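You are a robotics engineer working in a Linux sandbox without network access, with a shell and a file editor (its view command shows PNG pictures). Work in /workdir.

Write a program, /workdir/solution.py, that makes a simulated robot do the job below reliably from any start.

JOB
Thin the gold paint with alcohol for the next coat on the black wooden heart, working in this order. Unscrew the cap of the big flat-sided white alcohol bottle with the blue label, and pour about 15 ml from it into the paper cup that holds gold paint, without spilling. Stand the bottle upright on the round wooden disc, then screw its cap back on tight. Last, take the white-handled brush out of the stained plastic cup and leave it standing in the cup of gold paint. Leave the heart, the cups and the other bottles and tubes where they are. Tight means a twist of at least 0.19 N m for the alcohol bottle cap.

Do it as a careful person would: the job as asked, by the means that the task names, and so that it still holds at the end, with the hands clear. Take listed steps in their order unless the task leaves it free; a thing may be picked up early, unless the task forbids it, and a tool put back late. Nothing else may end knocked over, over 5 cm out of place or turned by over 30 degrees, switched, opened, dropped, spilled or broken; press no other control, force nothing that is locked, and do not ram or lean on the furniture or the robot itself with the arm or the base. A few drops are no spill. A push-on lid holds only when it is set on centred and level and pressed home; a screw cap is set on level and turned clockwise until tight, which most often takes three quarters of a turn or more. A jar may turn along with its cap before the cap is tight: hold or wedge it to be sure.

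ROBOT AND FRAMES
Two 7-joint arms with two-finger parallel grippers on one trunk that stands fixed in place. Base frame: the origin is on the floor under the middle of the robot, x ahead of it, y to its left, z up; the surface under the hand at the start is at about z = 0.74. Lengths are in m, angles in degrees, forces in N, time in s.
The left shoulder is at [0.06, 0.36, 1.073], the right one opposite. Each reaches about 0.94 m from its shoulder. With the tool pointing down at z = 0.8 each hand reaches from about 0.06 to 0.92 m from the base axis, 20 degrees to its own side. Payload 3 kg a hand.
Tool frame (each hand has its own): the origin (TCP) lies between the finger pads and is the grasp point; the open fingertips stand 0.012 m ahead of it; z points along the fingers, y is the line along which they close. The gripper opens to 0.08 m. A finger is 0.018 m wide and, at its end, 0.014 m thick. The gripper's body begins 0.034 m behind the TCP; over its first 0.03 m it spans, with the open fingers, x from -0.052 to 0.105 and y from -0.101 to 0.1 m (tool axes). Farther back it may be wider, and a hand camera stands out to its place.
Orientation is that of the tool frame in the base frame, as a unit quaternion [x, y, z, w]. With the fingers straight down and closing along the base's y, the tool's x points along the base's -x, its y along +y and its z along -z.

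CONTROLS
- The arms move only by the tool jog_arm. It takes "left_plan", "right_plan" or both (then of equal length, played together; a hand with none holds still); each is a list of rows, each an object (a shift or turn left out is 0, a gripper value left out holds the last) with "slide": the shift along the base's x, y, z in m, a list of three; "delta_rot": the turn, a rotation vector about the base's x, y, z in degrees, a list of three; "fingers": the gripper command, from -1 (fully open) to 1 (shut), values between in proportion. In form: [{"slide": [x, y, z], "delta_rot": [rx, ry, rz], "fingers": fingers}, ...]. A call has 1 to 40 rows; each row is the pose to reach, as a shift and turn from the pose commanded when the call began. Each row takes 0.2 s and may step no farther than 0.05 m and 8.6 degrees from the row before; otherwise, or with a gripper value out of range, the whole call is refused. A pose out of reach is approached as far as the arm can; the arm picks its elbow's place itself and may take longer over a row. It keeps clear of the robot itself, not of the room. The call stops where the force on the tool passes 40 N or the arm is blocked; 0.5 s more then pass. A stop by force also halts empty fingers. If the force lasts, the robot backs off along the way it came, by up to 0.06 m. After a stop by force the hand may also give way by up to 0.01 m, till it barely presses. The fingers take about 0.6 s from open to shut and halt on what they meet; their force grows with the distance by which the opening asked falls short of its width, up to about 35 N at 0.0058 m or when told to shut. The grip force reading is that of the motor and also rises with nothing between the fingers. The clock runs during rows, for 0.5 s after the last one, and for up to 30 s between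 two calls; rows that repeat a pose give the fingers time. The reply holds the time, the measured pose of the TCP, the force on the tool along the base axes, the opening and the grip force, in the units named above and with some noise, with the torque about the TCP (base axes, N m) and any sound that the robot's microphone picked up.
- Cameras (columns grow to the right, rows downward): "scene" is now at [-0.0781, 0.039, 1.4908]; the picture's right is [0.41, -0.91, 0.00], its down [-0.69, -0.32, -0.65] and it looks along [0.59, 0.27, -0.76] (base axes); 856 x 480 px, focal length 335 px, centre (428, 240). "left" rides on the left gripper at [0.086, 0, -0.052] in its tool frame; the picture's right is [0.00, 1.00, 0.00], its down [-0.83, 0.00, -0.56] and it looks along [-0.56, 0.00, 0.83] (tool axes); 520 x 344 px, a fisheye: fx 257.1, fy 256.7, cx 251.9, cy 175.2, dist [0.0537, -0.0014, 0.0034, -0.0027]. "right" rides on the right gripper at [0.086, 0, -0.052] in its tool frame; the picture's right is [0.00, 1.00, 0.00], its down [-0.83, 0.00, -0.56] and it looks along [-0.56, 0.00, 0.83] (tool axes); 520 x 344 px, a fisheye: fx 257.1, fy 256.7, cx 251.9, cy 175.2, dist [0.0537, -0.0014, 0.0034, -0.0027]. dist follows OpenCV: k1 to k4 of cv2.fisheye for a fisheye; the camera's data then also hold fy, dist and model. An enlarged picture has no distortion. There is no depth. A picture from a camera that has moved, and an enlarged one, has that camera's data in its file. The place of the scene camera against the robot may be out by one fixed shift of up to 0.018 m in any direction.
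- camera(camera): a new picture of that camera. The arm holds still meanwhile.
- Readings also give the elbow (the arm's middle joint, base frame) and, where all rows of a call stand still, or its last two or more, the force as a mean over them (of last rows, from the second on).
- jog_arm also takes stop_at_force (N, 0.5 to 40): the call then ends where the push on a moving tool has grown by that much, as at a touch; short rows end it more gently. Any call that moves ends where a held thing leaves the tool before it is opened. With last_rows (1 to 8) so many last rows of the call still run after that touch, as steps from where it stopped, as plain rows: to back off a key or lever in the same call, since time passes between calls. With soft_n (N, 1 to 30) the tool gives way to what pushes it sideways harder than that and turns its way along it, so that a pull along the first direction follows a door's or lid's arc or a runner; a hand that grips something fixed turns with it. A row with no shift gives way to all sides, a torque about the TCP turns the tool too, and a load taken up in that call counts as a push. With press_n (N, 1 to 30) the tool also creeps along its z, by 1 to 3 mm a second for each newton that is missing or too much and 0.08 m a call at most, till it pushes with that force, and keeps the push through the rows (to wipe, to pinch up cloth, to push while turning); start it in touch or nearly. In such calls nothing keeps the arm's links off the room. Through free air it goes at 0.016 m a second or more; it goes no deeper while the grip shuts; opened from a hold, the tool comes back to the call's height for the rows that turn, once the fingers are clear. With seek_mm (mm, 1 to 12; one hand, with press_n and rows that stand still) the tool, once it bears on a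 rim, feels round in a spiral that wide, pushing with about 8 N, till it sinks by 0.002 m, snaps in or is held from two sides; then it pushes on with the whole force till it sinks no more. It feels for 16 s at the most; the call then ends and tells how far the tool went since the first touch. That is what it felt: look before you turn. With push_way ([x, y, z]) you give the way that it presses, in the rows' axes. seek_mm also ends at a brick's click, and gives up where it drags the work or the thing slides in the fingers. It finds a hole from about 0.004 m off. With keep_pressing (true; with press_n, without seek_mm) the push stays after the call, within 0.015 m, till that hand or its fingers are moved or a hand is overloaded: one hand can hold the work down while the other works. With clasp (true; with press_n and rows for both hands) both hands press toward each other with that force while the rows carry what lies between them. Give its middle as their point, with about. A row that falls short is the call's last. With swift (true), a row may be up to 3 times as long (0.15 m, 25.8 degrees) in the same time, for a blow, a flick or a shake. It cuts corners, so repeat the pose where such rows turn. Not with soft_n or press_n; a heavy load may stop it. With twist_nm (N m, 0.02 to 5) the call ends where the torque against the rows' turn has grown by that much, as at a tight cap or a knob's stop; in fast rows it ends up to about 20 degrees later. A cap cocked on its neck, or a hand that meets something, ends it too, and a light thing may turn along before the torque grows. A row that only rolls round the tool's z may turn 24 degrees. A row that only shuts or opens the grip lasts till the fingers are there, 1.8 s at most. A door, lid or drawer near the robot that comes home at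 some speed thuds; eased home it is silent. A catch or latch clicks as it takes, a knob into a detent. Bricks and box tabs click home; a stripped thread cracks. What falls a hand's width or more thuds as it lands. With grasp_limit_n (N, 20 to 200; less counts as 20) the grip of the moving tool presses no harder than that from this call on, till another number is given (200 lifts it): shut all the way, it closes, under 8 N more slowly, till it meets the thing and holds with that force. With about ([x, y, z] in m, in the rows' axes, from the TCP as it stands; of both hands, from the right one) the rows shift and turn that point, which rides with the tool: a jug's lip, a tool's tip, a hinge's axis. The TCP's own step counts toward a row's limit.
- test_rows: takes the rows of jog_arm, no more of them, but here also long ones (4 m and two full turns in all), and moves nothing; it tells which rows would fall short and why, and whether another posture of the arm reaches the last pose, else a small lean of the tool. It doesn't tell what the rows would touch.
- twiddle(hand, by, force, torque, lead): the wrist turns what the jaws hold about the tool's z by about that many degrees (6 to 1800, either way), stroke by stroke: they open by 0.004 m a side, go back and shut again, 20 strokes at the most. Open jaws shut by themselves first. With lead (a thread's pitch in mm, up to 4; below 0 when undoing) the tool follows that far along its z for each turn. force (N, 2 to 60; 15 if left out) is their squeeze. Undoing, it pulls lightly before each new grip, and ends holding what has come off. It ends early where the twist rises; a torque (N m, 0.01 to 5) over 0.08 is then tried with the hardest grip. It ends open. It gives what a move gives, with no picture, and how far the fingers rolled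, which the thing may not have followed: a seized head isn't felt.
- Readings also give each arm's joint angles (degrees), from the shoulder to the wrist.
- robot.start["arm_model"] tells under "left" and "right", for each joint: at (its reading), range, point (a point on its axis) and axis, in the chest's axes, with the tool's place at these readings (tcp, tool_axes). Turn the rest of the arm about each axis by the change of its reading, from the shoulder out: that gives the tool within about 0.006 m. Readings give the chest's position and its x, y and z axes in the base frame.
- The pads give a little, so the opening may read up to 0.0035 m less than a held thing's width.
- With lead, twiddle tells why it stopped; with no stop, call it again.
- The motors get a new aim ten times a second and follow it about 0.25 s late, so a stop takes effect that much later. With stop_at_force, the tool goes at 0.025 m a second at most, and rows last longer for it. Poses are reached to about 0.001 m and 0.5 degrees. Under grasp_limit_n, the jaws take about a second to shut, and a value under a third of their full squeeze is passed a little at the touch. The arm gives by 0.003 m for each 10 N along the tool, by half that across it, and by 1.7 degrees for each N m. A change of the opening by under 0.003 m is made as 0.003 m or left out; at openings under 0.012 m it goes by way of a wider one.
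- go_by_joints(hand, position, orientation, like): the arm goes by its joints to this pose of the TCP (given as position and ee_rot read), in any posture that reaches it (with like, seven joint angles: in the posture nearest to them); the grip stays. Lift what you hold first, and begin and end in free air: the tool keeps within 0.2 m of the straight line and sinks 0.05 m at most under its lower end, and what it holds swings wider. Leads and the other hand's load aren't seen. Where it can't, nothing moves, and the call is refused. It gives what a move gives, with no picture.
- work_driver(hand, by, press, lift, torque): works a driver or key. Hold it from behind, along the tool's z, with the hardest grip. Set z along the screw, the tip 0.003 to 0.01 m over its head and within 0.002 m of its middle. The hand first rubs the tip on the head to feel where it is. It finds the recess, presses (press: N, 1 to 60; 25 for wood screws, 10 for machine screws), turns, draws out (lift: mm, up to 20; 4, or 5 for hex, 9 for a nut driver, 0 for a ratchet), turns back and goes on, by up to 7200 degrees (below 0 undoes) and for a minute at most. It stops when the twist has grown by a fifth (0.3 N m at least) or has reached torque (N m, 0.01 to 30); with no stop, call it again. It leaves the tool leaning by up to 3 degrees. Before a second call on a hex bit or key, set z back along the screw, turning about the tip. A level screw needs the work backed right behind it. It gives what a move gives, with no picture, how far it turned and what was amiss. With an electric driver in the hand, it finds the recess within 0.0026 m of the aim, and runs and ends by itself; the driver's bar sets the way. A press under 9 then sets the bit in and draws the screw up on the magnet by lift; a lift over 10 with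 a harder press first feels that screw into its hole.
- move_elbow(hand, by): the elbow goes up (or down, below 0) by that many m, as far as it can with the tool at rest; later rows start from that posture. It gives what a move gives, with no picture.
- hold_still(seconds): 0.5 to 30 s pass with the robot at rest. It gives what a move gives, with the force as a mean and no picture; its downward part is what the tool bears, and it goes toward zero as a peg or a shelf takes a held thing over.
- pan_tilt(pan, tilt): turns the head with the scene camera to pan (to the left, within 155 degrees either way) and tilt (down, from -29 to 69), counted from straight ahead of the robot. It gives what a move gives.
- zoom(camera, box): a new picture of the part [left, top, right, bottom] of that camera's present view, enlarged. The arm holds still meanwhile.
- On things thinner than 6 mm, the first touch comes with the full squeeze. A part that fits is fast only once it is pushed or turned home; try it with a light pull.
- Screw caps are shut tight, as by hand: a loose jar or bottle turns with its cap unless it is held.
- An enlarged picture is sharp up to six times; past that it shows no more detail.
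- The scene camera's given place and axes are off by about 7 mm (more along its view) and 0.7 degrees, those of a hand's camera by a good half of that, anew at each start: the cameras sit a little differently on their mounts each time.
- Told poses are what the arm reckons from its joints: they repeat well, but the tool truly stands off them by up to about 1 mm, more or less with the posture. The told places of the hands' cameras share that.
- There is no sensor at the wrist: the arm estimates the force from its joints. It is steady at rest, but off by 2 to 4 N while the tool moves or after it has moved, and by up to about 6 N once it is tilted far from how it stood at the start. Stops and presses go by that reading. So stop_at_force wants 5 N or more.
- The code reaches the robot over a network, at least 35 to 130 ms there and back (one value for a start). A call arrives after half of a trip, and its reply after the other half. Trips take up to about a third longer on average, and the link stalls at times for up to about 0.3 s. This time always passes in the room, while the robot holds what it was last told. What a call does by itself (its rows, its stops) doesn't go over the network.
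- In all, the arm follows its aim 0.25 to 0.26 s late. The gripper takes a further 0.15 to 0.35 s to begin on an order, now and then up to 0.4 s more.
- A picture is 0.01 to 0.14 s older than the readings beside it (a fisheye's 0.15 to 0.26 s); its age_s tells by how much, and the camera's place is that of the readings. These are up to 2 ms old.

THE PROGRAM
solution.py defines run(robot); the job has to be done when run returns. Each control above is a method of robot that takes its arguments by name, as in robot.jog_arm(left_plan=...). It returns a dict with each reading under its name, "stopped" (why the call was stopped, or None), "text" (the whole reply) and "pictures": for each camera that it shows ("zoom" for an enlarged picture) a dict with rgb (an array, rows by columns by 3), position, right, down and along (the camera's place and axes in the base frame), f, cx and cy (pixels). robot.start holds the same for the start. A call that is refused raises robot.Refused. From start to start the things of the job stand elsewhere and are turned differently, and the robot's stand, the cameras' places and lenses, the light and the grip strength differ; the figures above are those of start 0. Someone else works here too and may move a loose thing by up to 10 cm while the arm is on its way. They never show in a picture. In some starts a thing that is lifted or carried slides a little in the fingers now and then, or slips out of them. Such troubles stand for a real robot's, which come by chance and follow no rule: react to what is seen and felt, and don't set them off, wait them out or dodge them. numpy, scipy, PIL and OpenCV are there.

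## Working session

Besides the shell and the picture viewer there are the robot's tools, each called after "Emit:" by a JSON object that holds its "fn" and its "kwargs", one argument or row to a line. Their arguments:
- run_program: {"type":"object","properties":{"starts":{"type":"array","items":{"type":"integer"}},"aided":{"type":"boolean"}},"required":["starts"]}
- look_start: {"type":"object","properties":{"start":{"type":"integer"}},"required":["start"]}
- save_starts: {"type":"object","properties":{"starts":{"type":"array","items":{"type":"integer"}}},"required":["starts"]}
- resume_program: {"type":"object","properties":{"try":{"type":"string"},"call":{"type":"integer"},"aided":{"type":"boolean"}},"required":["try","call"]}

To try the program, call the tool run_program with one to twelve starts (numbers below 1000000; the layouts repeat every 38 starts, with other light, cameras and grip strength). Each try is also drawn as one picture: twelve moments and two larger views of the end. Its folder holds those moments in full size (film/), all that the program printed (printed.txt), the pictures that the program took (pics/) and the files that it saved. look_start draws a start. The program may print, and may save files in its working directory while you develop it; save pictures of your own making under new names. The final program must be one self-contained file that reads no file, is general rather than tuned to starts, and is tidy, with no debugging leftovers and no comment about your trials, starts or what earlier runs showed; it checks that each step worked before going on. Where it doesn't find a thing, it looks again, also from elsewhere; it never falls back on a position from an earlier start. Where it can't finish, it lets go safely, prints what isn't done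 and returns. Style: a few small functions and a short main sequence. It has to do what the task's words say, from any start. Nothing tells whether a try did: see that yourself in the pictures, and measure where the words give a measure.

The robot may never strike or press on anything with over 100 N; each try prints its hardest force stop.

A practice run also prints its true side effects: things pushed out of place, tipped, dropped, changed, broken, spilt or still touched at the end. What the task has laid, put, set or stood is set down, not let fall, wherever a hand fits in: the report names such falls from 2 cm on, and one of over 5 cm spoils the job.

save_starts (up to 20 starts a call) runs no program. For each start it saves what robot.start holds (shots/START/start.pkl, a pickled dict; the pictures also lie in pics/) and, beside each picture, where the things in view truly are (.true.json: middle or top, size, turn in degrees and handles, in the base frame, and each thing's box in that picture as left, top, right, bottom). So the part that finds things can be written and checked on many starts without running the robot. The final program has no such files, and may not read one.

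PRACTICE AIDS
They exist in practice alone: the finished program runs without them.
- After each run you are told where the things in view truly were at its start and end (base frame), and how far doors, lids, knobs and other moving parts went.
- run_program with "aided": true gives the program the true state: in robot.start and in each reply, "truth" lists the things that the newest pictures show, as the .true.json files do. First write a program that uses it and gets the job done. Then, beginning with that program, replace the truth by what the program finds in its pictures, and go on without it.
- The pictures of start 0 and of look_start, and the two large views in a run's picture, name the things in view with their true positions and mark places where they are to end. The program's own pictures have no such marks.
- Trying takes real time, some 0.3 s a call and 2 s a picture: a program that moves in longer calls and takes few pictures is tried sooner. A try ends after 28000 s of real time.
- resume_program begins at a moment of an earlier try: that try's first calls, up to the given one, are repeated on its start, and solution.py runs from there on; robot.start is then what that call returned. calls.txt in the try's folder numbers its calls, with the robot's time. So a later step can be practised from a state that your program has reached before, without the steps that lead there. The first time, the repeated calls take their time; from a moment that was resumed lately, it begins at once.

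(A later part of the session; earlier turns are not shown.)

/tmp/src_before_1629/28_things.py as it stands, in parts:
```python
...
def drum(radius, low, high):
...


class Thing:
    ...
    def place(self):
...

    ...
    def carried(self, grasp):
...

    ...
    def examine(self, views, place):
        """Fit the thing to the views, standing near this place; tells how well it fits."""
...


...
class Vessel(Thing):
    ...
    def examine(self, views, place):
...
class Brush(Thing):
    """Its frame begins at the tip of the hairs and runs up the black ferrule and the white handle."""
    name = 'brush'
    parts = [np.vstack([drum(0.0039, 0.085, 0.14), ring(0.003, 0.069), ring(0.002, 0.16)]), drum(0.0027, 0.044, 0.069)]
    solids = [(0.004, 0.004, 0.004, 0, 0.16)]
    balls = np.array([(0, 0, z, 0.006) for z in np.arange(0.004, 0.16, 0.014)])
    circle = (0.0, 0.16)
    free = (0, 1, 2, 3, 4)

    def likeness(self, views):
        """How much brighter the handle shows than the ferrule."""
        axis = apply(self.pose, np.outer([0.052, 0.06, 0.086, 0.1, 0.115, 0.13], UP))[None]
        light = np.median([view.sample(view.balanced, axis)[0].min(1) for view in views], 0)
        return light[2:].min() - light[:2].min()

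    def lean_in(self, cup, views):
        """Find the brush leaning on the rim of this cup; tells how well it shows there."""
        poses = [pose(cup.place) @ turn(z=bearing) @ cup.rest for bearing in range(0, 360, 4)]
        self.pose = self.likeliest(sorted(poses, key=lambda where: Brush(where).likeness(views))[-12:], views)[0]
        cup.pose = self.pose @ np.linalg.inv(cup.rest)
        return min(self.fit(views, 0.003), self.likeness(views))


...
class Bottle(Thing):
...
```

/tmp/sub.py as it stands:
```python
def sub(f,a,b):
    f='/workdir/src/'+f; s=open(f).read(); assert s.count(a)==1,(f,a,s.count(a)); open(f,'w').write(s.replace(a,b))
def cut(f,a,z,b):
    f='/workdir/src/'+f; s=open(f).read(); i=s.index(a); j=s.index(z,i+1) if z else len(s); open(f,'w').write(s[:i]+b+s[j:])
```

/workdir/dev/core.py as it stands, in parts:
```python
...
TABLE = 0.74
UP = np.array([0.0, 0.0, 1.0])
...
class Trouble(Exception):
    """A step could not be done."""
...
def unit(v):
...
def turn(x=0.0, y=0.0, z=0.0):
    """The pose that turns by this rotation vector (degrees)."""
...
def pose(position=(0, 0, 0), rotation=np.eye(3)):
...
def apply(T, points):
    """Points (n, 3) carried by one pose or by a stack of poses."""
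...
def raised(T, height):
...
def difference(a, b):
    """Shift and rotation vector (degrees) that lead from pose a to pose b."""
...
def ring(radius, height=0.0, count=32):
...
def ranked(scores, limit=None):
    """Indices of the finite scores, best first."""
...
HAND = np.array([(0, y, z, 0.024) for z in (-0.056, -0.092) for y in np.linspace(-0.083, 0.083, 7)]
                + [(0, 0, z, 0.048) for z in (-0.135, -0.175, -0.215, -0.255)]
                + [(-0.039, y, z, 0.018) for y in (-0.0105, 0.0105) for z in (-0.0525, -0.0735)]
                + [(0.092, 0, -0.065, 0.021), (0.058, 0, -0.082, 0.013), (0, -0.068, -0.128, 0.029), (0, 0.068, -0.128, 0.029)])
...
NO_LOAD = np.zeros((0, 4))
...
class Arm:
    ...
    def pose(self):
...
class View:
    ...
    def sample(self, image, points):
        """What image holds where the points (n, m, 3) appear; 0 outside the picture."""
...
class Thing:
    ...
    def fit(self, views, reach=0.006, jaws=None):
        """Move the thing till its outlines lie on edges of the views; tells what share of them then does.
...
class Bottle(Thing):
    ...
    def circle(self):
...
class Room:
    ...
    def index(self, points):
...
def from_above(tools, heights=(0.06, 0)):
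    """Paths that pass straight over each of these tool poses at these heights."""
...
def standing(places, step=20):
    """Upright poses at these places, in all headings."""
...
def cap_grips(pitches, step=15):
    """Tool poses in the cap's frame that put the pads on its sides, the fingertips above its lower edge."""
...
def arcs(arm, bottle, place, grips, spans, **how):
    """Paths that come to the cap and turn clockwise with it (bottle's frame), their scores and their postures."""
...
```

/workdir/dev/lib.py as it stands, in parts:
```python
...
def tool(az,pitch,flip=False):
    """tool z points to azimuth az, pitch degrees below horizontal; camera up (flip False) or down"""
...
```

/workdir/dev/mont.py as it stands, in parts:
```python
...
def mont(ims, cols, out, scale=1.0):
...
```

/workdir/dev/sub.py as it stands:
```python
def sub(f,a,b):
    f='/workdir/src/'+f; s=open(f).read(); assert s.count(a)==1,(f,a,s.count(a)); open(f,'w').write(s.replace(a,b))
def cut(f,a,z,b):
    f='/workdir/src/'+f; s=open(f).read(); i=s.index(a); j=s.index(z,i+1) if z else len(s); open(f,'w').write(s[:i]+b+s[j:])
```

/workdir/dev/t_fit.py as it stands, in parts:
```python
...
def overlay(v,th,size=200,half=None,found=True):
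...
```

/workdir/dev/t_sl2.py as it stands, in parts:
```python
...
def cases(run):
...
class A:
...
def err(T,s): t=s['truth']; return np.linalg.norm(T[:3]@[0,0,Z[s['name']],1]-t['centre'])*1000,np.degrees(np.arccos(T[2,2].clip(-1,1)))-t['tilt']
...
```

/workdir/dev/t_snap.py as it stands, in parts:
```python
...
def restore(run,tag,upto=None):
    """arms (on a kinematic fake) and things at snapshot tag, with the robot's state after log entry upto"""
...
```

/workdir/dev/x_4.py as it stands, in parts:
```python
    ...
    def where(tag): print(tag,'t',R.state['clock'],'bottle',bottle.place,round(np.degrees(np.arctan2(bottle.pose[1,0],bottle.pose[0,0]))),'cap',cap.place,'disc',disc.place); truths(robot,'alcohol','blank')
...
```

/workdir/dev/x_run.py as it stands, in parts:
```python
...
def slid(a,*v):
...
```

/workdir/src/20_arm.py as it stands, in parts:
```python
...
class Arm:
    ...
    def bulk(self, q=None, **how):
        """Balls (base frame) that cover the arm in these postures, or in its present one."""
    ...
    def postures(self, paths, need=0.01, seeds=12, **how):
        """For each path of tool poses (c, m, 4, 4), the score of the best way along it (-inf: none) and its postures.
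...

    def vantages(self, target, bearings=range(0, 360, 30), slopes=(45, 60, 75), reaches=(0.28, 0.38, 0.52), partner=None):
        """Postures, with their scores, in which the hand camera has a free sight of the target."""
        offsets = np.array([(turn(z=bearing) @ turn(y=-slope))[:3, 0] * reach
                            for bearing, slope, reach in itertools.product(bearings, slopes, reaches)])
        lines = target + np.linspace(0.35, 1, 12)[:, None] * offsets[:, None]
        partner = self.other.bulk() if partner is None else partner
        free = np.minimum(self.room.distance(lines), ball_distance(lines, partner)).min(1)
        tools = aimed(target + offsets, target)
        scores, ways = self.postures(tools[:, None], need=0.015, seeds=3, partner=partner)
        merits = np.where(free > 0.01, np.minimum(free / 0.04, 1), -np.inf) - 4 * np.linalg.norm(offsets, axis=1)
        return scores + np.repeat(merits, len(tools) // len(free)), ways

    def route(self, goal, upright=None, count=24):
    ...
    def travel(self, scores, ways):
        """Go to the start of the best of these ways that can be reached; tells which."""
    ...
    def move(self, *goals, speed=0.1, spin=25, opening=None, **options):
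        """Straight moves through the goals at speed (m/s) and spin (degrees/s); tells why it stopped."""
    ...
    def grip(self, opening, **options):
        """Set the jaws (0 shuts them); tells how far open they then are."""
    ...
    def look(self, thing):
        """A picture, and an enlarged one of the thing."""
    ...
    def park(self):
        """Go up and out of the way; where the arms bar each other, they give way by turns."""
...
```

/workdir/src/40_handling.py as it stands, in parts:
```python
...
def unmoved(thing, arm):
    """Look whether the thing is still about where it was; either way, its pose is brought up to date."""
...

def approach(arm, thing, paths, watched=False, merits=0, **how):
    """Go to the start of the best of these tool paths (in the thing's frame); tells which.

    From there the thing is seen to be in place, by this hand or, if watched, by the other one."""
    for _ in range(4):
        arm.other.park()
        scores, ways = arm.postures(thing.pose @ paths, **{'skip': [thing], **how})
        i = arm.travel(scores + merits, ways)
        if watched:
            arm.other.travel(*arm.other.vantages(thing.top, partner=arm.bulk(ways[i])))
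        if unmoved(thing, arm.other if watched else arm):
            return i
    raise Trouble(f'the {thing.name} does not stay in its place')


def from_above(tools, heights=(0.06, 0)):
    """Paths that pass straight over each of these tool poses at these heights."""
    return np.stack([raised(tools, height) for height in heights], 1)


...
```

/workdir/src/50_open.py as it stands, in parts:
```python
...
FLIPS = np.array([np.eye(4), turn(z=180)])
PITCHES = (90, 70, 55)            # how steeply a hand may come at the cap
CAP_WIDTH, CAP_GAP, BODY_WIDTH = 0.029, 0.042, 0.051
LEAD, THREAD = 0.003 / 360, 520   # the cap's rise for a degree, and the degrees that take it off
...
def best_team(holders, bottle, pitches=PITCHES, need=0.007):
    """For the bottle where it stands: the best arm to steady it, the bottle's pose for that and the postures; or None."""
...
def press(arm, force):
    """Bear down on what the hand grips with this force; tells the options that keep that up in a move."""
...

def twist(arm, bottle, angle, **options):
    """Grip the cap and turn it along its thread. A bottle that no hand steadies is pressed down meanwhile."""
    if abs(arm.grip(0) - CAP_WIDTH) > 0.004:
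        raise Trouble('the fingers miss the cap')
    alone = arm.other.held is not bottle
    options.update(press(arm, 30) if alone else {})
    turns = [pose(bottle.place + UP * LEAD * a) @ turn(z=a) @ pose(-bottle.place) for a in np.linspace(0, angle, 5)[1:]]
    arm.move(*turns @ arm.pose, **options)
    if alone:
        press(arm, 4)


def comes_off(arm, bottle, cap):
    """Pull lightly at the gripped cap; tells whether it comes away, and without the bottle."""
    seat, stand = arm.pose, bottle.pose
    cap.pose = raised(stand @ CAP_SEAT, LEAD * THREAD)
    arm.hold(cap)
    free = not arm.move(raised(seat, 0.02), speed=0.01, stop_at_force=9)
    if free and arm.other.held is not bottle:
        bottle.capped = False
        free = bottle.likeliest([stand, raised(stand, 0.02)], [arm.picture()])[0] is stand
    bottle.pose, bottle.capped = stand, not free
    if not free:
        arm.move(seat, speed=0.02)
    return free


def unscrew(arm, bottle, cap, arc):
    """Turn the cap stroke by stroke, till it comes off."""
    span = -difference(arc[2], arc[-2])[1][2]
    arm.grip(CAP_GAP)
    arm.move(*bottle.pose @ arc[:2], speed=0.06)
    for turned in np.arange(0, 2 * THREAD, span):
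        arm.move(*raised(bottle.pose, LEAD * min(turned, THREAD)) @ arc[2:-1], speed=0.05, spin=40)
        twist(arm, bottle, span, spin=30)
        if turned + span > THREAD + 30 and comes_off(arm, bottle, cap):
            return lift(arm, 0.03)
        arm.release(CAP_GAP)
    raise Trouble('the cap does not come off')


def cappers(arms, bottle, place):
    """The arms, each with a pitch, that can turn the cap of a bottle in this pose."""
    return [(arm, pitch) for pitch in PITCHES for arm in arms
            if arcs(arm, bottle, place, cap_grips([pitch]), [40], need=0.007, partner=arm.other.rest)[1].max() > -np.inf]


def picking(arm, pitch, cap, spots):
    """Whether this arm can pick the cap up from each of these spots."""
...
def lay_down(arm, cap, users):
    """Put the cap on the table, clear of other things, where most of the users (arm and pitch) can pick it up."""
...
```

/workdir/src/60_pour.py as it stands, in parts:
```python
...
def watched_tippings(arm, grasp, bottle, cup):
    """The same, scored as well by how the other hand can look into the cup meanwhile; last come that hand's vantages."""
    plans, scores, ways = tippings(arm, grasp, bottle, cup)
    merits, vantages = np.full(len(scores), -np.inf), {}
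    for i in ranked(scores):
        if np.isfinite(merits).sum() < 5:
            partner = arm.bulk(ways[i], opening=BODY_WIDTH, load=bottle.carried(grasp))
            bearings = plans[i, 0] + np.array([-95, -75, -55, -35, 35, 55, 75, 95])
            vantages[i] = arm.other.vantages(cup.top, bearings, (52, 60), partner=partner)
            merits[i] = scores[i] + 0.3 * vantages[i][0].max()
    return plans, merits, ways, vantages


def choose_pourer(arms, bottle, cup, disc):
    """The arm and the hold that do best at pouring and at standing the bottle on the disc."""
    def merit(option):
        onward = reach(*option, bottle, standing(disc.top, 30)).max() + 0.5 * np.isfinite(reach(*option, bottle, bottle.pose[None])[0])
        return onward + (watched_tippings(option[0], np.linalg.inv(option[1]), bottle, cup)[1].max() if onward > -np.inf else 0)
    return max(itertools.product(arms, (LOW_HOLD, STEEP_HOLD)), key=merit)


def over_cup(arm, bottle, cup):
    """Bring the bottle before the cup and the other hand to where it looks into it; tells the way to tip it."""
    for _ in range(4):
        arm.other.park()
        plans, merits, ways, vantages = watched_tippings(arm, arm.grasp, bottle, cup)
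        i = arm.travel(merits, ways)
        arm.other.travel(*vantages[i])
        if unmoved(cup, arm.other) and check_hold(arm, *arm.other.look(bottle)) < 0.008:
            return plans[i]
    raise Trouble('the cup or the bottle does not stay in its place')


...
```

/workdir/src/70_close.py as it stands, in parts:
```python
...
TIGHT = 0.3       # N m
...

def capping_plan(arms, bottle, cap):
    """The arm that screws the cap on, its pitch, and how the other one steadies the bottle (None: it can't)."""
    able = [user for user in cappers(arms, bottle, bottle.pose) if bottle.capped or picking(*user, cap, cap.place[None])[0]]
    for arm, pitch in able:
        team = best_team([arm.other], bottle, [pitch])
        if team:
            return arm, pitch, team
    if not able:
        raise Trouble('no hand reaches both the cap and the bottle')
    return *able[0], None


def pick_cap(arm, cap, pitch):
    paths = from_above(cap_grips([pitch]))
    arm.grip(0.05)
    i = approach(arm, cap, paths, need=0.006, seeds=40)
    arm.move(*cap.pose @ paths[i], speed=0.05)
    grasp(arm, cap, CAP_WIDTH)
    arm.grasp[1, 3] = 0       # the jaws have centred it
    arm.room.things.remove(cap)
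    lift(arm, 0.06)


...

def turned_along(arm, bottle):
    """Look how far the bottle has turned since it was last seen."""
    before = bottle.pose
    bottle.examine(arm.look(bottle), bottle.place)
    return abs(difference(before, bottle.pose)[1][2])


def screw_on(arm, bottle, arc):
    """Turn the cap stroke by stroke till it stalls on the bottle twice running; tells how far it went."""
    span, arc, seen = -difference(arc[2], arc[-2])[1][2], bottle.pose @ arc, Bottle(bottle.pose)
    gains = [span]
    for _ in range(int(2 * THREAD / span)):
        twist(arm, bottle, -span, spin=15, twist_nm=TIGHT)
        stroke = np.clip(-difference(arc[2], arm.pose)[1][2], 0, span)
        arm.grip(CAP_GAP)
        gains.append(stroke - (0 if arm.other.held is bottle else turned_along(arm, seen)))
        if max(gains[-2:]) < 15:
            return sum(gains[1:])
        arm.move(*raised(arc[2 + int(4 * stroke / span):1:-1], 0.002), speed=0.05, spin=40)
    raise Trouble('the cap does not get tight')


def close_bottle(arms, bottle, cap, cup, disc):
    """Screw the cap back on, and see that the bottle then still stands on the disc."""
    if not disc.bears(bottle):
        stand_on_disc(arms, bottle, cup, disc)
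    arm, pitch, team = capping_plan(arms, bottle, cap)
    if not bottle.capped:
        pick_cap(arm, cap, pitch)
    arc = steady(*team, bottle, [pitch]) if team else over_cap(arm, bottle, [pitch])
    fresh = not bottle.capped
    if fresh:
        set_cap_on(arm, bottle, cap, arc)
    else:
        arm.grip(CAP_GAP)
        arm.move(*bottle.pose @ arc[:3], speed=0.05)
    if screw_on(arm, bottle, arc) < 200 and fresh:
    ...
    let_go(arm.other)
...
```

```bash
cd /workdir; cat dev/t_sd.py; cat dev/t_sl3.py; sed -n 1,80p dev/world.py
```

```text
import sys,pickle,numpy as np
np.set_printoptions(precision=4,suppress=True,linewidth=160)
Z={'alcohol bottle':0.083,'cap':0.0075,'brush':0.08}
for r in sys.argv[1:]:
    print(r)
    for s in pickle.load(open(f'/workdir/runs/{r}/slids.pkl','rb')):
        t=s['truth']; z=Z[s['name']]
        f=lambda T:(np.round((T[:3]@[0,0,z,1]-t['centre'])*1000).astype(int).tolist(),round(np.degrees(np.arccos(T[2,2].clip(-1,1)))-t['tilt'],1)) if t else None
        print(' ',s['name'][:5],s['side'][0],s['n'],round(s['clock']),f(s['before']),'' if np.allclose(s['before'],s['after']) else ('->',f(s['after'])))
from t_sl2 import *
def probe(th,own,vs,s):
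    arm=A(th,own); before=th.pose; views=[own,*vs]
    starts = [raised(arm.pose @ turn(y=pivot) @ arm.grasp, -depth) for pivot in range(-15, 16, 3) for depth in np.arange(0, 0.064, 0.004)]
    F=[]
    for start in [before,*th.likeliest(starts,views)[:5]]:
        th.pose=start; sh=th.fit(views,0.003,arm.pose); F.append((sh,*err(th.pose,s)))
    b=max(F[1:]); return f"[{F[0][0]:.2f} {F[0][1]:.0f},{F[0][2]:.0f} | {b[0]-F[0][0]:+.2f} {b[1]:.0f},{b[2]:.0f}]"
for run in sys.argv[1:]:
    for k,(s,th,own,vs) in enumerate(cases(run)):
        if s['name'][0]=='a' and s['n']==1 and k%4: continue
        out=f"{run[-2:]} {s['name'][:5]} n{s['n']} t={s['clock']:.0f} "+probe(th,own,vs,s)
        for d,p in((0.012,0),(0.003,-8),(0.03,2)):
            th.pose=own.tool@turn(y=-p)@np.linalg.inv(own.tool)@raised(s['before'],d); out+=' '+probe(th,own,vs,s)
        print(out,flush=True)
from t_fit import *
def stand(n):
    """table frame -> base frame of layout n"""
    b=truth.things(n%38)['art brush']; a=round((b['yaw']-179)/45)*45
    return pose([*b['centre'][:2],0])@turn(z=a)
def all_things(n):
    T=true_things(n); S=stand(n)
    T['brush']=Brush(S@pose([0,-0.040,0.7447])@turn(x=-30)); T['tumbler']=Tumbler(); T["tumbler"].brush=T["brush"]; T['tumbler'].pose=S@pose([0,-0.026,TABLE]); return T
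def synthetic(n):
    W=np.load('/workdir/dev/world.npz'); room=Room(); T=all_things(n); room.things=list(T.values())
    P=apply(np.linalg.inv(stand(n)),Room.CELLS.reshape(-1,3)); ij=((P[:,:2]-W['o'])/0.003).round().astype(int).clip(0,len(W['h'])-1)
    h=W['h'][ij[:,0],ij[:,1]].reshape(room.paper.shape); room.paper=W['p'][ij[:,0],ij[:,1]].reshape(room.paper.shape)
    room.set_height(h); return room,T
if __name__=='__main__':
    o=np.array([-1.1,-1.2]); g=np.stack(np.broadcast_arrays(o[0]+np.arange(700)[:,None]*0.003,o[1]+np.arange(700)*0.003,TABLE),-1)
    H=[];PP=[]
    for d in sorted(glob.glob('/workdir/runs/012_*')):
        n=int(d.split('start')[-1]); V,arms=cached(d); room=Room(); room.things=list(all_things(n).values()); st=[V[i:i+3] for i in range(0,len(V),3)]; room.survey(st)
        B=apply(stand(n),g); ij=room.index(B).round().astype(int)[...,:2].clip(0,len(room.paper)-1)
        ok=(sights(st,Room.CELLS+0.18*UP)>1.5)[ij[...,0],ij[...,1]]&(B[...,0]>0.2)
        H.append(np.where(ok,room.height[ij[...,0],ij[...,1]],np.nan)); PP.append(room.paper[ij[...,0],ij[...,1]]); print(d,flush=True)
    h=np.nan_to_num(np.nanpercentile(H,65,axis=0),nan=TABLE); p=np.mean(PP,0)>0.3
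    np.savez('world.npz',h=h,p=p&(h<TABLE+0.014),o=o)
```

```bash
cd /workdir; python3 dev/t_sd.py 032_start41 032_start47 032_start61 032_start64 | grep -v alcoh; cat dev/t_sl2.py; grep -n "def overlay" -A14 dev/*.py | head -30; grep -n "def mont" -A8 dev/*.py | head -12
```

```text
032_start41
  cap r 1 606 ([0, 0, 0], np.float64(0.4)) 
  brush r 2 928 ([1, -1, 0], np.float64(-0.3)) ('->', ([4, -3, -3], np.float64(-0.1)))
  brush r 2 1043 ([0, 0, -1], np.float64(0.1)) 
  brush r 2 1164 ([0, 0, -1], np.float64(0.1)) 
  brush r 2 1230 ([0, 0, 0], np.float64(-1.8)) 
032_start47
  cap r 1 697 ([0, 0, 0], np.float64(0.1)) 
  brush l 2 880 ([0, 5, -1], np.float64(2.1)) ('->', ([0, 6, -2], np.float64(-0.9)))
032_start61
  cap r 1 624 ([1, 0, -1], np.float64(0.5)) 
  brush l 2 819 ([0, -1, 0], np.float64(0.3)) 
  brush l 2 892 ([0, 0, 0], np.float64(-1.0)) ('->', ([-4, 5, -5], np.float64(2.0)))
032_start64
  cap r 1 646 ([0, 1, 0], np.float64(0.2)) 
  brush r 2 919 ([1, 0, 0], np.float64(1.9)) 
from t_snap import *
import core
Z={'alcohol bottle':0.083,'cap':0.0075,'brush':0.08}; C={'alcohol bottle':Bottle,'cap':Cap,'brush':Brush}
def cases(run):
    V,arms=replay(run)
    for s in pickle.load(open(f'/workdir/runs/{run}/slids.pkl','rb')):
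        i=max(k for k,v in enumerate(V) if v.arm.side==s['side'] and v.lens is not None and abs(v.state['clock']-s['clock'])<0.15)
        th=C[s['name']](s['before'].copy()); th.capped=False
        yield s,th,V[i],V[i-s['n']:i]
class A:
    def __init__(a,th,own): a.held=th; a.pose=own.tool; a.grasp=np.linalg.inv(a.pose)@th.pose; a.picture=lambda:own; a.hold=lambda t:0
def err(T,s): t=s['truth']; return np.linalg.norm(T[:3]@[0,0,Z[s['name']],1]-t['centre'])*1000,np.degrees(np.arccos(T[2,2].clip(-1,1)))-t['tilt']
if __name__=='__main__':
  core.MARGIN=0.08; rng=np.random.default_rng(1)
  for run in sys.argv[1:]:
    print(run)
    for k,(s,th,own,vs) in enumerate(cases(run)):
        if s['name'][0]=='a' and s['n']==1 and k%4: continue
        e0=err(th.pose,s); r=slid(A(th,own),*vs); e1=err(th.pose,s); out=f"{s['name'][:5]} n{s['n']} t={s['clock']:.0f} prior {e0[0]:.0f},{e0[1]:.1f} -> {r*1000:.0f}: {e1[0]:.0f},{e1[1]:.1f} |"
        for d,p in((0.005,0),(0.012,4),(0.003,-8),(0.03,2)):
            th.pose=own.tool@turn(y=-p)@np.linalg.inv(own.tool)@raised(s['before'],d); r=slid(A(th,own),*vs); e1=err(th.pose,s); out+=f"  {r*1000:.0f}: {e1[0]:.0f},{e1[1]:.1f}"
        print(out,flush=True)
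dev/t_fit.py:7:def overlay(v,th,size=200,half=None,found=True):
dev/t_fit.py-8-    pts,nor,edge,w,scale=th.edges(v,0.002); pix=v.project(apply(th.pose,pts))
dev/t_fit.py-9-    if len(pix)<3: return np.zeros((size,size,3),np.uint8)
dev/t_fit.py-10-    c=(pix.max(0)+pix.min(0))/2; half=half or np.ptp(pix,axis=0).max()*0.65; k=size/2/half
dev/t_fit.py-11-    M=np.array([[k,0,size/2-k*c[0]],[0,k,size/2-k*c[1]]]); im=cv2.warpAffine(show(v),M,(size,size),flags=cv2.INTER_CUBIC)
dev/t_fit.py-12-    for p in pix: cv2.circle(im,tuple(((p*k+M[:,2])*16).astype(int)),14,(0,200,0),-1,cv2.LINE_AA,4)
dev/t_fit.py-13-    return im
dev/t_fit.py-14-if __name__=='__main__':
dev/t_fit.py-15-  for d in sys.argv[1:]:
dev/t_fit.py-16-    V,arms=cached(d); n=int(d.split('start')[-1]); print(d)
dev/t_fit.py-17-    for a in arms:
dev/t_fit.py-18-        print(' ',a.side,'mount',a.mount[:3,3]*1000,end=' ')
dev/t_fit.py-19-        for k,th in true_things(n).items():
dev/t_fit.py-20-            p0=th.place.copy(); U=[v for v in V if v.arm is a and np.linalg.norm(v.eye[:2]-p0[:2])<0.4]
dev/t_fit.py-21-            s=th.fit(U,0.008,free=list(th.free)+[2]) if U else 0
dev/mont.py:2:def mont(ims, cols, out, scale=1.0):
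dev/mont.py-3-    h=max(i.shape[0] for i in ims); w=max(i.shape[1] for i in ims)
dev/mont.py-4-    rows=(len(ims)+cols-1)//cols
dev/mont.py-5-    M=np.zeros((rows*h,cols*w,3),np.uint8)
dev/mont.py-6-    for k,i in enumerate(ims):
dev/mont.py-7-        r,c=divmod(k,cols); M[r*h:r*h+i.shape[0],c*w:c*w+i.shape[1]]=i
dev/mont.py-8-    if scale!=1: M=cv2.resize(M,None,fx=scale,fy=scale,interpolation=cv2.INTER_AREA if scale<1 else cv2.INTER_CUBIC)
dev/mont.py-9-    cv2.imwrite(out,M)
dev/mont.py-10-if __name__=='__main__':
```

```bash
cd /workdir; cat > dev/t_sl4.py <<'EOF'
from t_sl2 import *
ims=[]
for run in('032_start41','032_start47','032_start61'):
    for s,th,own,vs in cases(run):
        if s['name']=='brush' and not np.allclose(s['before'],s['after']):
            for T in(s['before'],s['after']):
                th.pose=T; ims+=[overlay(v,th,250) for v in(own,*vs)]
            th.pose=s['before']; print(run,round(th.fit([own,*vs],0.003,own.tool),2),err(th.pose,s),end=' '); th.pose=s['after']; print(round(th.fit([own,*vs],0.003,own.tool),2),err(th.pose,s))
mont(ims,6,'/tmp/m.png')
EOF
/tmp/py t_sl4.py
```

```text
032_start41 0.36 (np.float64(1.9038286077486672), np.float64(-0.25827095565752245)) 0.43 (np.float64(6.320864612865557), np.float64(-0.13057719461775008))
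032_start47 0.29 (np.float64(4.044050779194901), np.float64(1.9946297501256751)) 0.62 (np.float64(5.822254298865303), np.float64(-1.7062720900699304))
032_start61 0.43 (np.float64(2.0737429575589417), np.float64(0.9038529848709977)) 0.52 (np.float64(8.292780478548888), np.float64(2.183298917404386))
```

View /tmp/m.png

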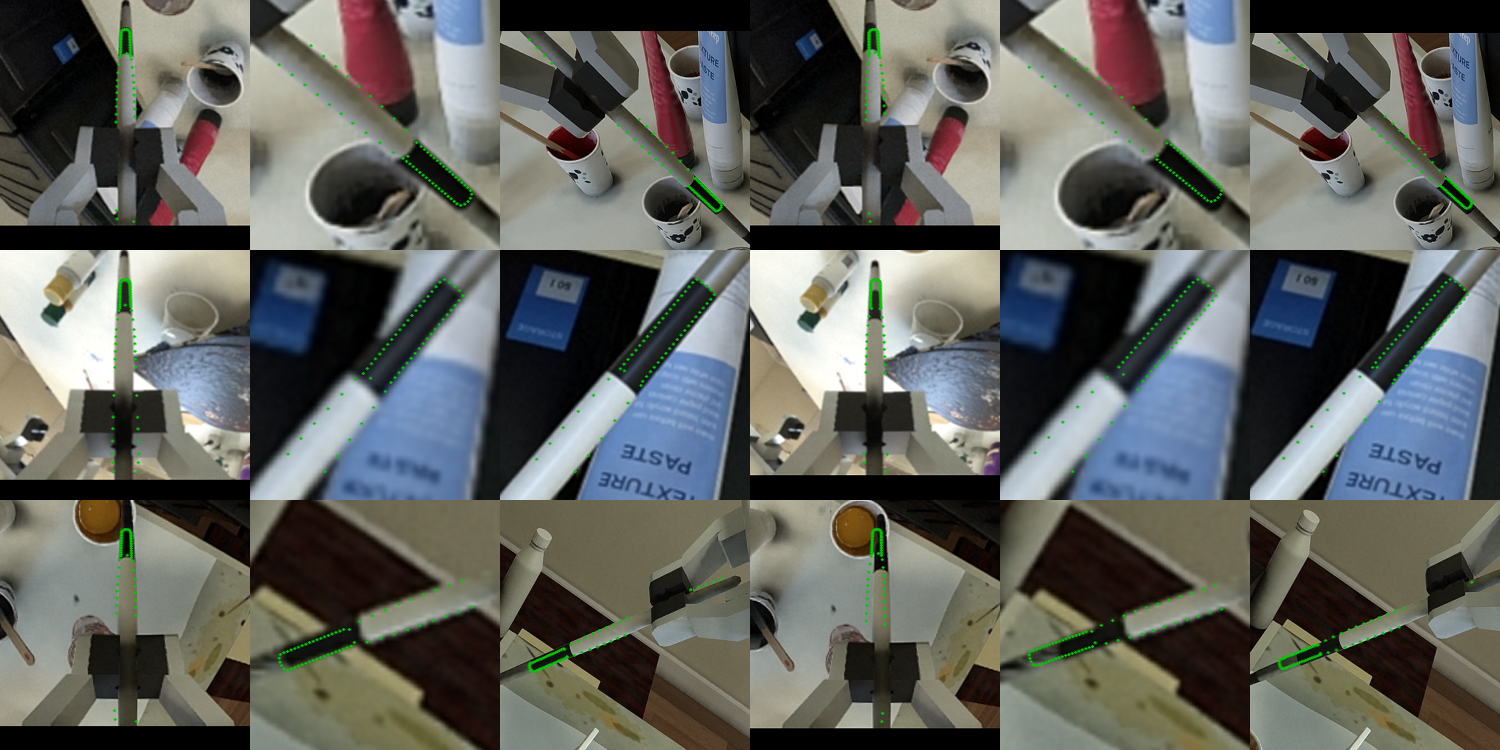

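```bash
cd /workdir; cat > /tmp/e5.py <<'EOF'
import sys; sys.path.insert(0,'/tmp')
from sub import *
sub('28_things.py','parts = [np.vstack([drum(0.0039, 0.085, 0.14), ring(0.003, 0.069), ring(0.002, 0.16)]), drum(0.0027, 0.044, 0.069)]',
 'parts = [np.vstack([drum(0.0038, 0.069, 0.14), ring(0.002, 0.16)]), drum(0.0032, 0.044, 0.069)]')
cut('28_things.py','    def likeness(self','    def lean_in','''    def brightness(self, views, heights):
        axis = apply(self.pose, np.outer(heights, UP))[None]
        return np.median([view.sample(view.balanced, axis)[0].min(1) for view in views], 0)

    def likeness(self, views):
        """How much brighter the handle shows than its black end."""
        light = self.brightness(views, [0.052, 0.06, 0.086, 0.1, 0.115, 0.13])
        return light[2:].min() - light[:2].min()

    def fit(self, views, reach=0.006, jaws=None):
        """As for any thing; the step from black to white then tells its place along its length."""
        share, shifts = super().fit(views, reach, jaws), np.arange(-0.03, 0.031, 0.001)
        steps = np.correlate(self.brightness(views, 0.069 + shifts), [-1] * 10 + [0] + [1] * 10) / 10
        self.pose = self.pose @ pose(UP * shifts[10 + steps.argmax()])
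        return share * min(steps.max() / 0.2, 1)

''')
EOF
python3 /tmp/e5.py; dev/build.sh dev/x_run.py; cat > dev/t_sl5.py <<'EOF'
from t_sl2 import *
ims=[]
for run in sys.argv[1:]:
    for s,th,own,vs in cases(run):
        if s['name']=='brush' and s['truth']:
            e0=err(th.pose,s); r=slid(A(th,own),*vs); e1=err(th.pose,s); out=f"{run} t={s['clock']:.0f} prior {e0[0]:.0f},{e0[1]:.1f} -> {r*1000:.0f}: {e1[0]:.0f},{e1[1]:.1f} |"
            ims.append(overlay(vs[-1],th,250))
            for d,p in((0.005,0),(0.012,4),(0.003,-8),(0.03,2)):
                ax=own.tool[:3,1]; g=UP-ax*(ax@UP)
                th.pose=own.tool@turn(y=-p)@np.linalg.inv(own.tool)@pose(s['before'][:3,2]*d)@s['before']; r=slid(A(th,own),*vs); e1=err(th.pose,s); out+=f"  {r*1000:.0f}: {e1[0]:.0f},{e1[1]:.1f}"
            print(out,flush=True)
mont(ims,6,'/tmp/m.png')
EOF
/tmp/py t_sl5.py 032_start41 032_start47 032_start61 032_start64 026_start46 026_start51 026_start55
```

```text
1810 solution.py
032_start41 t=928 prior 1,-0.3 -> 0: 1,-0.3 |  7: 1,-0.2  17: 6,-0.2  16: 1,-0.2  14: 33,1.5
032_start41 t=1043 prior 1,0.1 -> 0: 1,0.1 |  6: 1,0.7  16: 1,0.3  16: 1,0.4  23: 8,0.9
032_start41 t=1164 prior 1,0.1 -> 0: 1,0.1 |  6: 1,1.3  17: 1,1.8  15: 1,1.6  22: 9,-0.3
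032_start41 t=1230 prior 1,-1.8 -> 0: 1,-1.8 |  4: 1,0.1  16: 1,0.5  16: 1,-0.0  22: 8,-0.9
032_start47 t=880 prior 5,2.1 -> 5: 3,1.3 |  8: 3,0.8  14: 3,1.2  19: 4,1.8  24: 9,2.1
032_start61 t=819 prior 1,0.3 -> 0: 1,0.3 |  6: 1,-1.8  12: 1,-2.4  22: 1,-1.9  21: 10,-0.6
032_start61 t=892 prior 0,-1.0 -> 0: 0,-1.0 |  5: 2,1.0  16: 3,1.3  14: 3,1.0  23: 10,2.4
032_start64 t=919 prior 1,1.9 -> 5: 2,0.6 |  7: 2,0.9  10: 12,-0.8  20: 2,1.0  25: 10,0.9
026_start46 t=1049 prior 7,1.1 -> 6: 2,1.9 |  11: 2,2.2  14: 3,2.1  26: 2,2.1  45: 22,-2.7
026_start51 t=931 prior 3,0.9 -> 5: 1,-0.1 |  0: 3,0.9  13: 1,-0.0  17: 1,-0.0  28: 1,0.7
026_start55 t=998 prior 6,0.8 -> 7: 1,1.4 |  7: 1,0.1  16: 4,0.6  14: 1,0.3  23: 6,1.2
```

View /tmp/m.png

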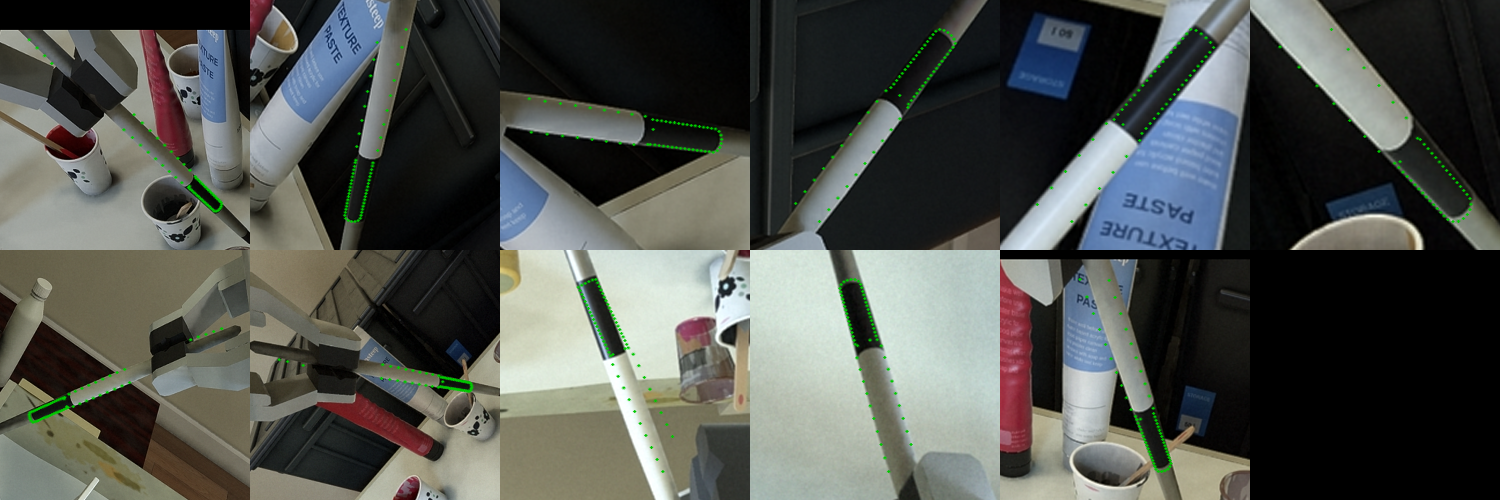

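```bash
cd /workdir; cat > /tmp/e6.py <<'EOF'
import sys; sys.path.insert(0,'/tmp')
from sub import *
sub('28_things.py','np.arange(-0.03, 0.031, 0.001)','np.arange(-0.04, 0.041, 0.001)')
sub('20_arm.py','slopes=(45, 60, 75), reaches=(0.28, 0.38, 0.52), partner=None','slopes=(30, 45, 60, 75), reaches=(0.28, 0.38, 0.52), partner=None')
sub('20_arm.py','''        merits = np.where(free > 0.01, np.minimum(free / 0.04, 1), -np.inf) - 4 * np.linalg.norm(offsets, axis=1)
''','''        merits = np.where(free > 0.01, np.minimum(free / 0.04, 1), -np.inf) - 4 * np.linalg.norm(offsets, axis=1)
        merits += 3 * np.minimum(unit(offsets)[:, 2], 0.7)
''')
cut('40_handling.py','def approach(','def from_above','''def watchable(scores, vantages_for, count=3):
    """Weigh the best few ways by how well the other hand can watch them; tells their merits and that hand's vantages."""
    merits, vantages = np.full(len(scores), -np.inf), {}
    for i in ranked(scores, 60):
        if np.isfinite(merits).sum() < count:
            vantages[i] = vantages_for(i)
            merits[i] = scores[i] + 0.3 * vantages[i][0].max()
    return merits, vantages


def approach(arm, thing, paths, watched=False, merits=0, **how):
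    """Go to the start of the best of these tool paths (in the thing's frame); tells which.

    From there the thing is seen to be in place, by this hand or, if watched, by the other one."""
    for _ in range(4):
        arm.other.park()
        scores, ways = arm.postures(thing.pose @ paths, **{'skip': [thing], **how})
        scores += merits
        if watched:
            scores, vantages = watchable(scores, lambda i: arm.other.vantages(thing.top, partner=arm.bulk(ways[i])))
        i = arm.travel(scores, ways)
        if watched:
            arm.other.travel(*vantages[i])
        if unmoved(thing, arm.other if watched else arm):
            return i
    raise Trouble(f'the {thing.name} does not stay in its place')


''')
cut('60_pour.py','    merits, vantages = np.full(len(scores), -np.inf), {}','def choose_pourer','''
    def vantages_for(i):
        partner = arm.bulk(ways[i], opening=BODY_WIDTH, load=bottle.carried(grasp))
        return arm.other.vantages(cup.top, plans[i, 0] + np.array([-95, -75, -55, -35, 35, 55, 75, 95]), (52, 60), partner=partner)
    return plans, ways, *watchable(scores, vantages_for, 5)


''')
sub('60_pour.py','"""The same, scored as well by how the other hand can look into the cup meanwhile; last come that hand\'s vantages."""','"""Such plans and their postures, their merits if the other hand is to look into the cup meanwhile, and its vantages."""')
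sub('60_pour.py','bottle, cup)[1].max() if onward','bottle, cup)[2].max() if onward')
sub('60_pour.py','plans, merits, ways, vantages = watched_tippings','plans, ways, merits, vantages = watched_tippings')
sub('50_open.py','PITCHES = (90, 70, 55)     ','PITCHES = (90, 70, 55, 47) ')
cut('50_open.py','def twist(','def comes_off','''def twist(arm, bottle, angle, pressed, **options):
    """Grip the cap and turn it along its thread; pressed down, a bottle that no hand steadies does not turn with it."""
    if abs(arm.grip(0) - CAP_WIDTH) > 0.004:
        raise Trouble('the fingers miss the cap')
    turns = [pose(bottle.place + UP * LEAD * a) @ turn(z=a) @ pose(-bottle.place) @ arm.pose for a in np.linspace(0, angle, 5)[1:]]
    arm.move(*turns, **options, **(press(arm, 30) if pressed else {}))
    if pressed:
        press(arm, 4)


''')
sub('50_open.py','twist(arm, bottle, span, spin=30)','twist(arm, bottle, span, arm.other.held is not bottle, spin=30)')
sub('50_open.py','[40], need=0.007, partner=arm.other.rest)[1].max() > -np.inf]','[40], need=0.007, seeds=30, partner=arm.other.rest)[1].max() > -np.inf]')
cut('70_close.py','def turned_along','def close_bottle','''def turned_along(arm, bottle):
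    """Look how far the bottle has turned clockwise since it was last seen."""
    before = bottle.pose
    bottle.examine(arm.look(bottle), bottle.place)
    return (20 - difference(before, bottle.pose)[1][2]) % 180 - 20


def screw_on(arm, bottle, arc):
    """Turn the cap stroke by stroke till it stalls twice running; tells how far it went on the bottle.

    A bottle that no hand steadies is pressed down from when it first turns along."""
    span, arc, seen = -difference(arc[2], arc[-2])[1][2], bottle.pose @ arc, Bottle(bottle.pose)
    alone, pressed, total, stalls = arm.other.held is not bottle, False, 0, 0
    for _ in range(int(2 * THREAD / span)):
        twist(arm, bottle, -span, pressed, spin=15, twist_nm=TIGHT)
        stroke = np.clip(-difference(arc[2], arm.pose)[1][2], 0, span)
        arm.grip(CAP_GAP)
        gain = stroke - (turned_along(arm, seen) if alone else 0)
        total, stalls = total + gain, stalls + 1 if gain < 15 and pressed == alone else 0
        if stalls == 2:
            return total
        pressed = alone and (pressed or gain < span - 12)
        arm.move(*raised(arc[2 + int(4 * stroke / span):1:-1], 0.002), speed=0.05, spin=40)
    raise Trouble('the cap does not get tight')


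''')
cut('70_close.py','def capping_plan','def pick_cap','''def capping_plan(arms, bottle, cap):
    """The arm that screws the cap on, its pitch, and how the other one steadies the bottle (None: it can't).

    A cap that lies out of such an arm's reach is first passed on to it."""
    users = cappers(arms, bottle, bottle.pose)
    for _ in range(2):
        able = [user for user in users if bottle.capped or picking(*user, cap, cap.place[None])[0]]
        for arm, pitch in able:
            team = best_team([arm.other], bottle, [pitch])
            if team:
                return arm, pitch, team
        if able:
            return *able[0], None
        helpers = [user for user in itertools.product(arms, PITCHES) if picking(*user, cap, cap.place[None])[0]]
        if users and helpers:
            pick_cap(*helpers[0], cap)
            lay_down(helpers[0][0], cap, users)
    raise Trouble('no hand reaches both the cap and the bottle')


''')
sub('70_close.py','def pick_cap(arm, cap, pitch):','def pick_cap(arm, pitch, cap):')
sub('70_close.py','        pick_cap(arm, cap, pitch)','        pick_cap(arm, pitch, cap)')
EOF
python3 /tmp/e6.py; dev/build.sh dev/x_run.py; cat > dev/t_far.py <<'EOF'
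from t_snap import *
import time
for run in('032_start74','032_start75','032_start41','032_start64'):
    arms,things=restore(run,4); bottle,cap,cup,disc=things[:4]; R,L=arms; room=R.room
    for k in range(3):
        t=time.time(); users=cappers(arms,bottle,raised(disc.pose,0.006)); print(run,[(a.side,p) for a,p in users],round(time.time()-t,1))
    spots = np.vstack([room.spots(0.05, [L], count=60), room.spots(0.05, [L, R], count=30)])
    served = sum(picking(*user, cap, spots) for user in users); lp=picking(L,70,cap,spots)
    print('  served',(served>0).sum(),'and left',((served>0)&lp).sum(),spots[(served>0)&lp][:6,:2].round(2).tolist())
EOF
/tmp/py t_far.py
```

```text
1831 solution.py
032_start74 [('right', 55), ('right', 47)] 1.2
032_start74 [('right', 55), ('right', 47)] 1.1
032_start74 [('right', 55), ('right', 47)] 1.2
  served 20 and left 11 [[0.46, -0.2], [0.45, -0.23], [0.49, -0.22], [0.44, -0.2], [0.45, -0.29], [0.47, -0.22]]
032_start75 [('right', 47)] 1.1
032_start75 [('right', 47)] 1.5
032_start75 [('right', 47)] 0.9
  served 0 and left 0 []
032_start41 [('right', 70), ('right', 55), ('right', 47)] 2.2
032_start41 [('right', 70), ('right', 55), ('right', 47)] 1.5
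032_start41 [('right', 70), ('right', 55), ('right', 47)] 1.4
  served 49 and left 29 [[0.41, -0.29], [0.79, -0.01], [0.82, 0.07], [0.78, 0.05], [0.82, 0.05], [0.69, 0.25]]
032_start64 [('right', 55), ('right', 47)] 1.2
032_start64 [('right', 55), ('right', 47)] 1.8
032_start64 [('right', 55), ('right', 47)] 1.6
  served 32 and left 25 [[0.71, 0.18], [0.69, 0.25], [0.82, 0.02], [0.72, 0.12], [0.8, 0.03], [0.7, 0.24]]
```

```bash
cd /workdir; cat > dev/t_far2.py <<'EOF'
from t_snap import *
arms,things=restore('032_start75',4); bottle,cap,cup,disc=things[:4]; R,L=arms; room=R.room
for p in(55,52,50,47,44):
    T=pose([0,0,0])@cap_grips([p])[0]; h=apply(T,HAND[:,:3])[:,2]-HAND[:,3]; print(p,h.argmin(),HAND[h.argmin()],h.min().round(4),T[:3,3],end=' ')
    s=arcs(R,bottle,bottle.pose,cap_grips([p]),[40],need=0.007,seeds=30,partner=R.other.rest); print(np.isfinite(s[1]).sum(),s[2][s[1].argmax(),:,3].round(),end=' ')
    spots=room.spots(0.05, [L, R], count=60); print(picking(R,p,cap,spots).sum())
EOF
/tmp/py t_far2.py; sed -n 1,60p dev/x_hand.py | head -40
```

```text
55 18 [-0.039  -0.0105 -0.0525  0.018 ] 0.0175 [-0.0023  0.      0.0149] 0 [0. 0. 0. 0. 0. 0. 0. 0.] 5
52 18 [-0.039  -0.0105 -0.0525  0.018 ] 0.0143 [-0.0025  0.      0.0149] 0 [0. 0. 0. 0. 0. 0. 0. 0.] 1
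50 18 [-0.039  -0.0105 -0.0525  0.018 ] 0.0121 [-0.0026  0.      0.015 ] 1 [65. 37. 35. 42. 44. 44. 41. 43.] 2
47 18 [-0.039  -0.0105 -0.0525  0.018 ] 0.0088 [-0.0027  0.      0.015 ] 2 [76. 52. 50. 51. 50. 47. 38. 40.] 0
44 18 [-0.039  -0.0105 -0.0525  0.018 ] 0.0054 [-0.0029  0.      0.015 ] 2 [74. 52. 50. 50. 49. 46. 39. 42.] 0

def run(robot):
    import sys,time; sys.path.insert(0,'/workdir/dev'); from harness import Logged
    robot=Logged(robot); state=dict(robot.start); room=Room()
    L,R=[Arm(robot,state,s,room) for s in('left','right')]; L.other,R.other=R,L
    R.park(); L.grip(0.05)
    c=np.array([0.5,0.15,1.15])
    L.travel(*L.postures((pose(c)@slant(90,False))[None,None]))
    R.travel(*R.postures(aimed(c+[0,-0.32,0.05],c+[0,0,0.05])[:,None]))
    for yaw in (0,45,90):
        L.travel(*L.postures((pose(c)@turn(z=-yaw)@slant(90,False))[None,None]))
        v=R.picture(); v.enlarged(c+[0,0,0.06],0.115)
```

```bash
cd /workdir; cat > dev/t_far2.py <<'EOF'
from t_snap import *
import time
def pk(arm,pitch,cap,spots,need,step,seeds):
    paths = from_above((standing(spots, 360)[:, None] @ cap_grips([pitch], step)).reshape(-1, 4, 4))
    scores = arm.postures(paths, need, seeds=seeds, skip=[cap], opening=0.05, load=NO_LOAD, partner=arm.other.rest)[0]
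    return np.isfinite(scores).reshape(len(spots), -1).any(1)
arms,things=restore('032_start75',4); bottle,cap,cup,disc=things[:4]; R,L=arms; room=R.room
spots=room.spots(0.05, [R], count=300)
im=np.dstack([np.uint8(np.clip((room.height-TABLE)*1200,0,255))]*3); im[room.paper&(room.height<TABLE+.014)]=(60,30,30); im=cv2.resize(im,None,fx=4,fy=4,interpolation=0); ims=[]
lp=pk(L,80,cap,spots,0.01,30,6)
for p,need,step in((50,0.01,30),(50,0.007,15),(47,0.007,15)):
    t=time.time(); ok=pk(R,p,cap,spots,need,step,6); print(p,need,step,ok.sum(),(ok&lp).sum(),round(time.time()-t,1)); I=im.copy()
    for s,o,l in zip(spots,ok,lp):
        c=(room.index(s)[1::-1]*4).astype(int); cv2.circle(I,tuple(c.tolist()),5,(0,255,0) if o and l else (0,255,255) if o else (255,100,0) if l else (0,0,255),-1)
    ims.append(I[300:1000,250:900][::-1,::-1])
mont(ims,3,'/tmp/m.png',0.75)
EOF
/tmp/py t_far2.py
```

```text
50 0.01 30 10 0 5.0
50 0.007 15 27 0 10.8
47 0.007 15 20 2 10.7
```

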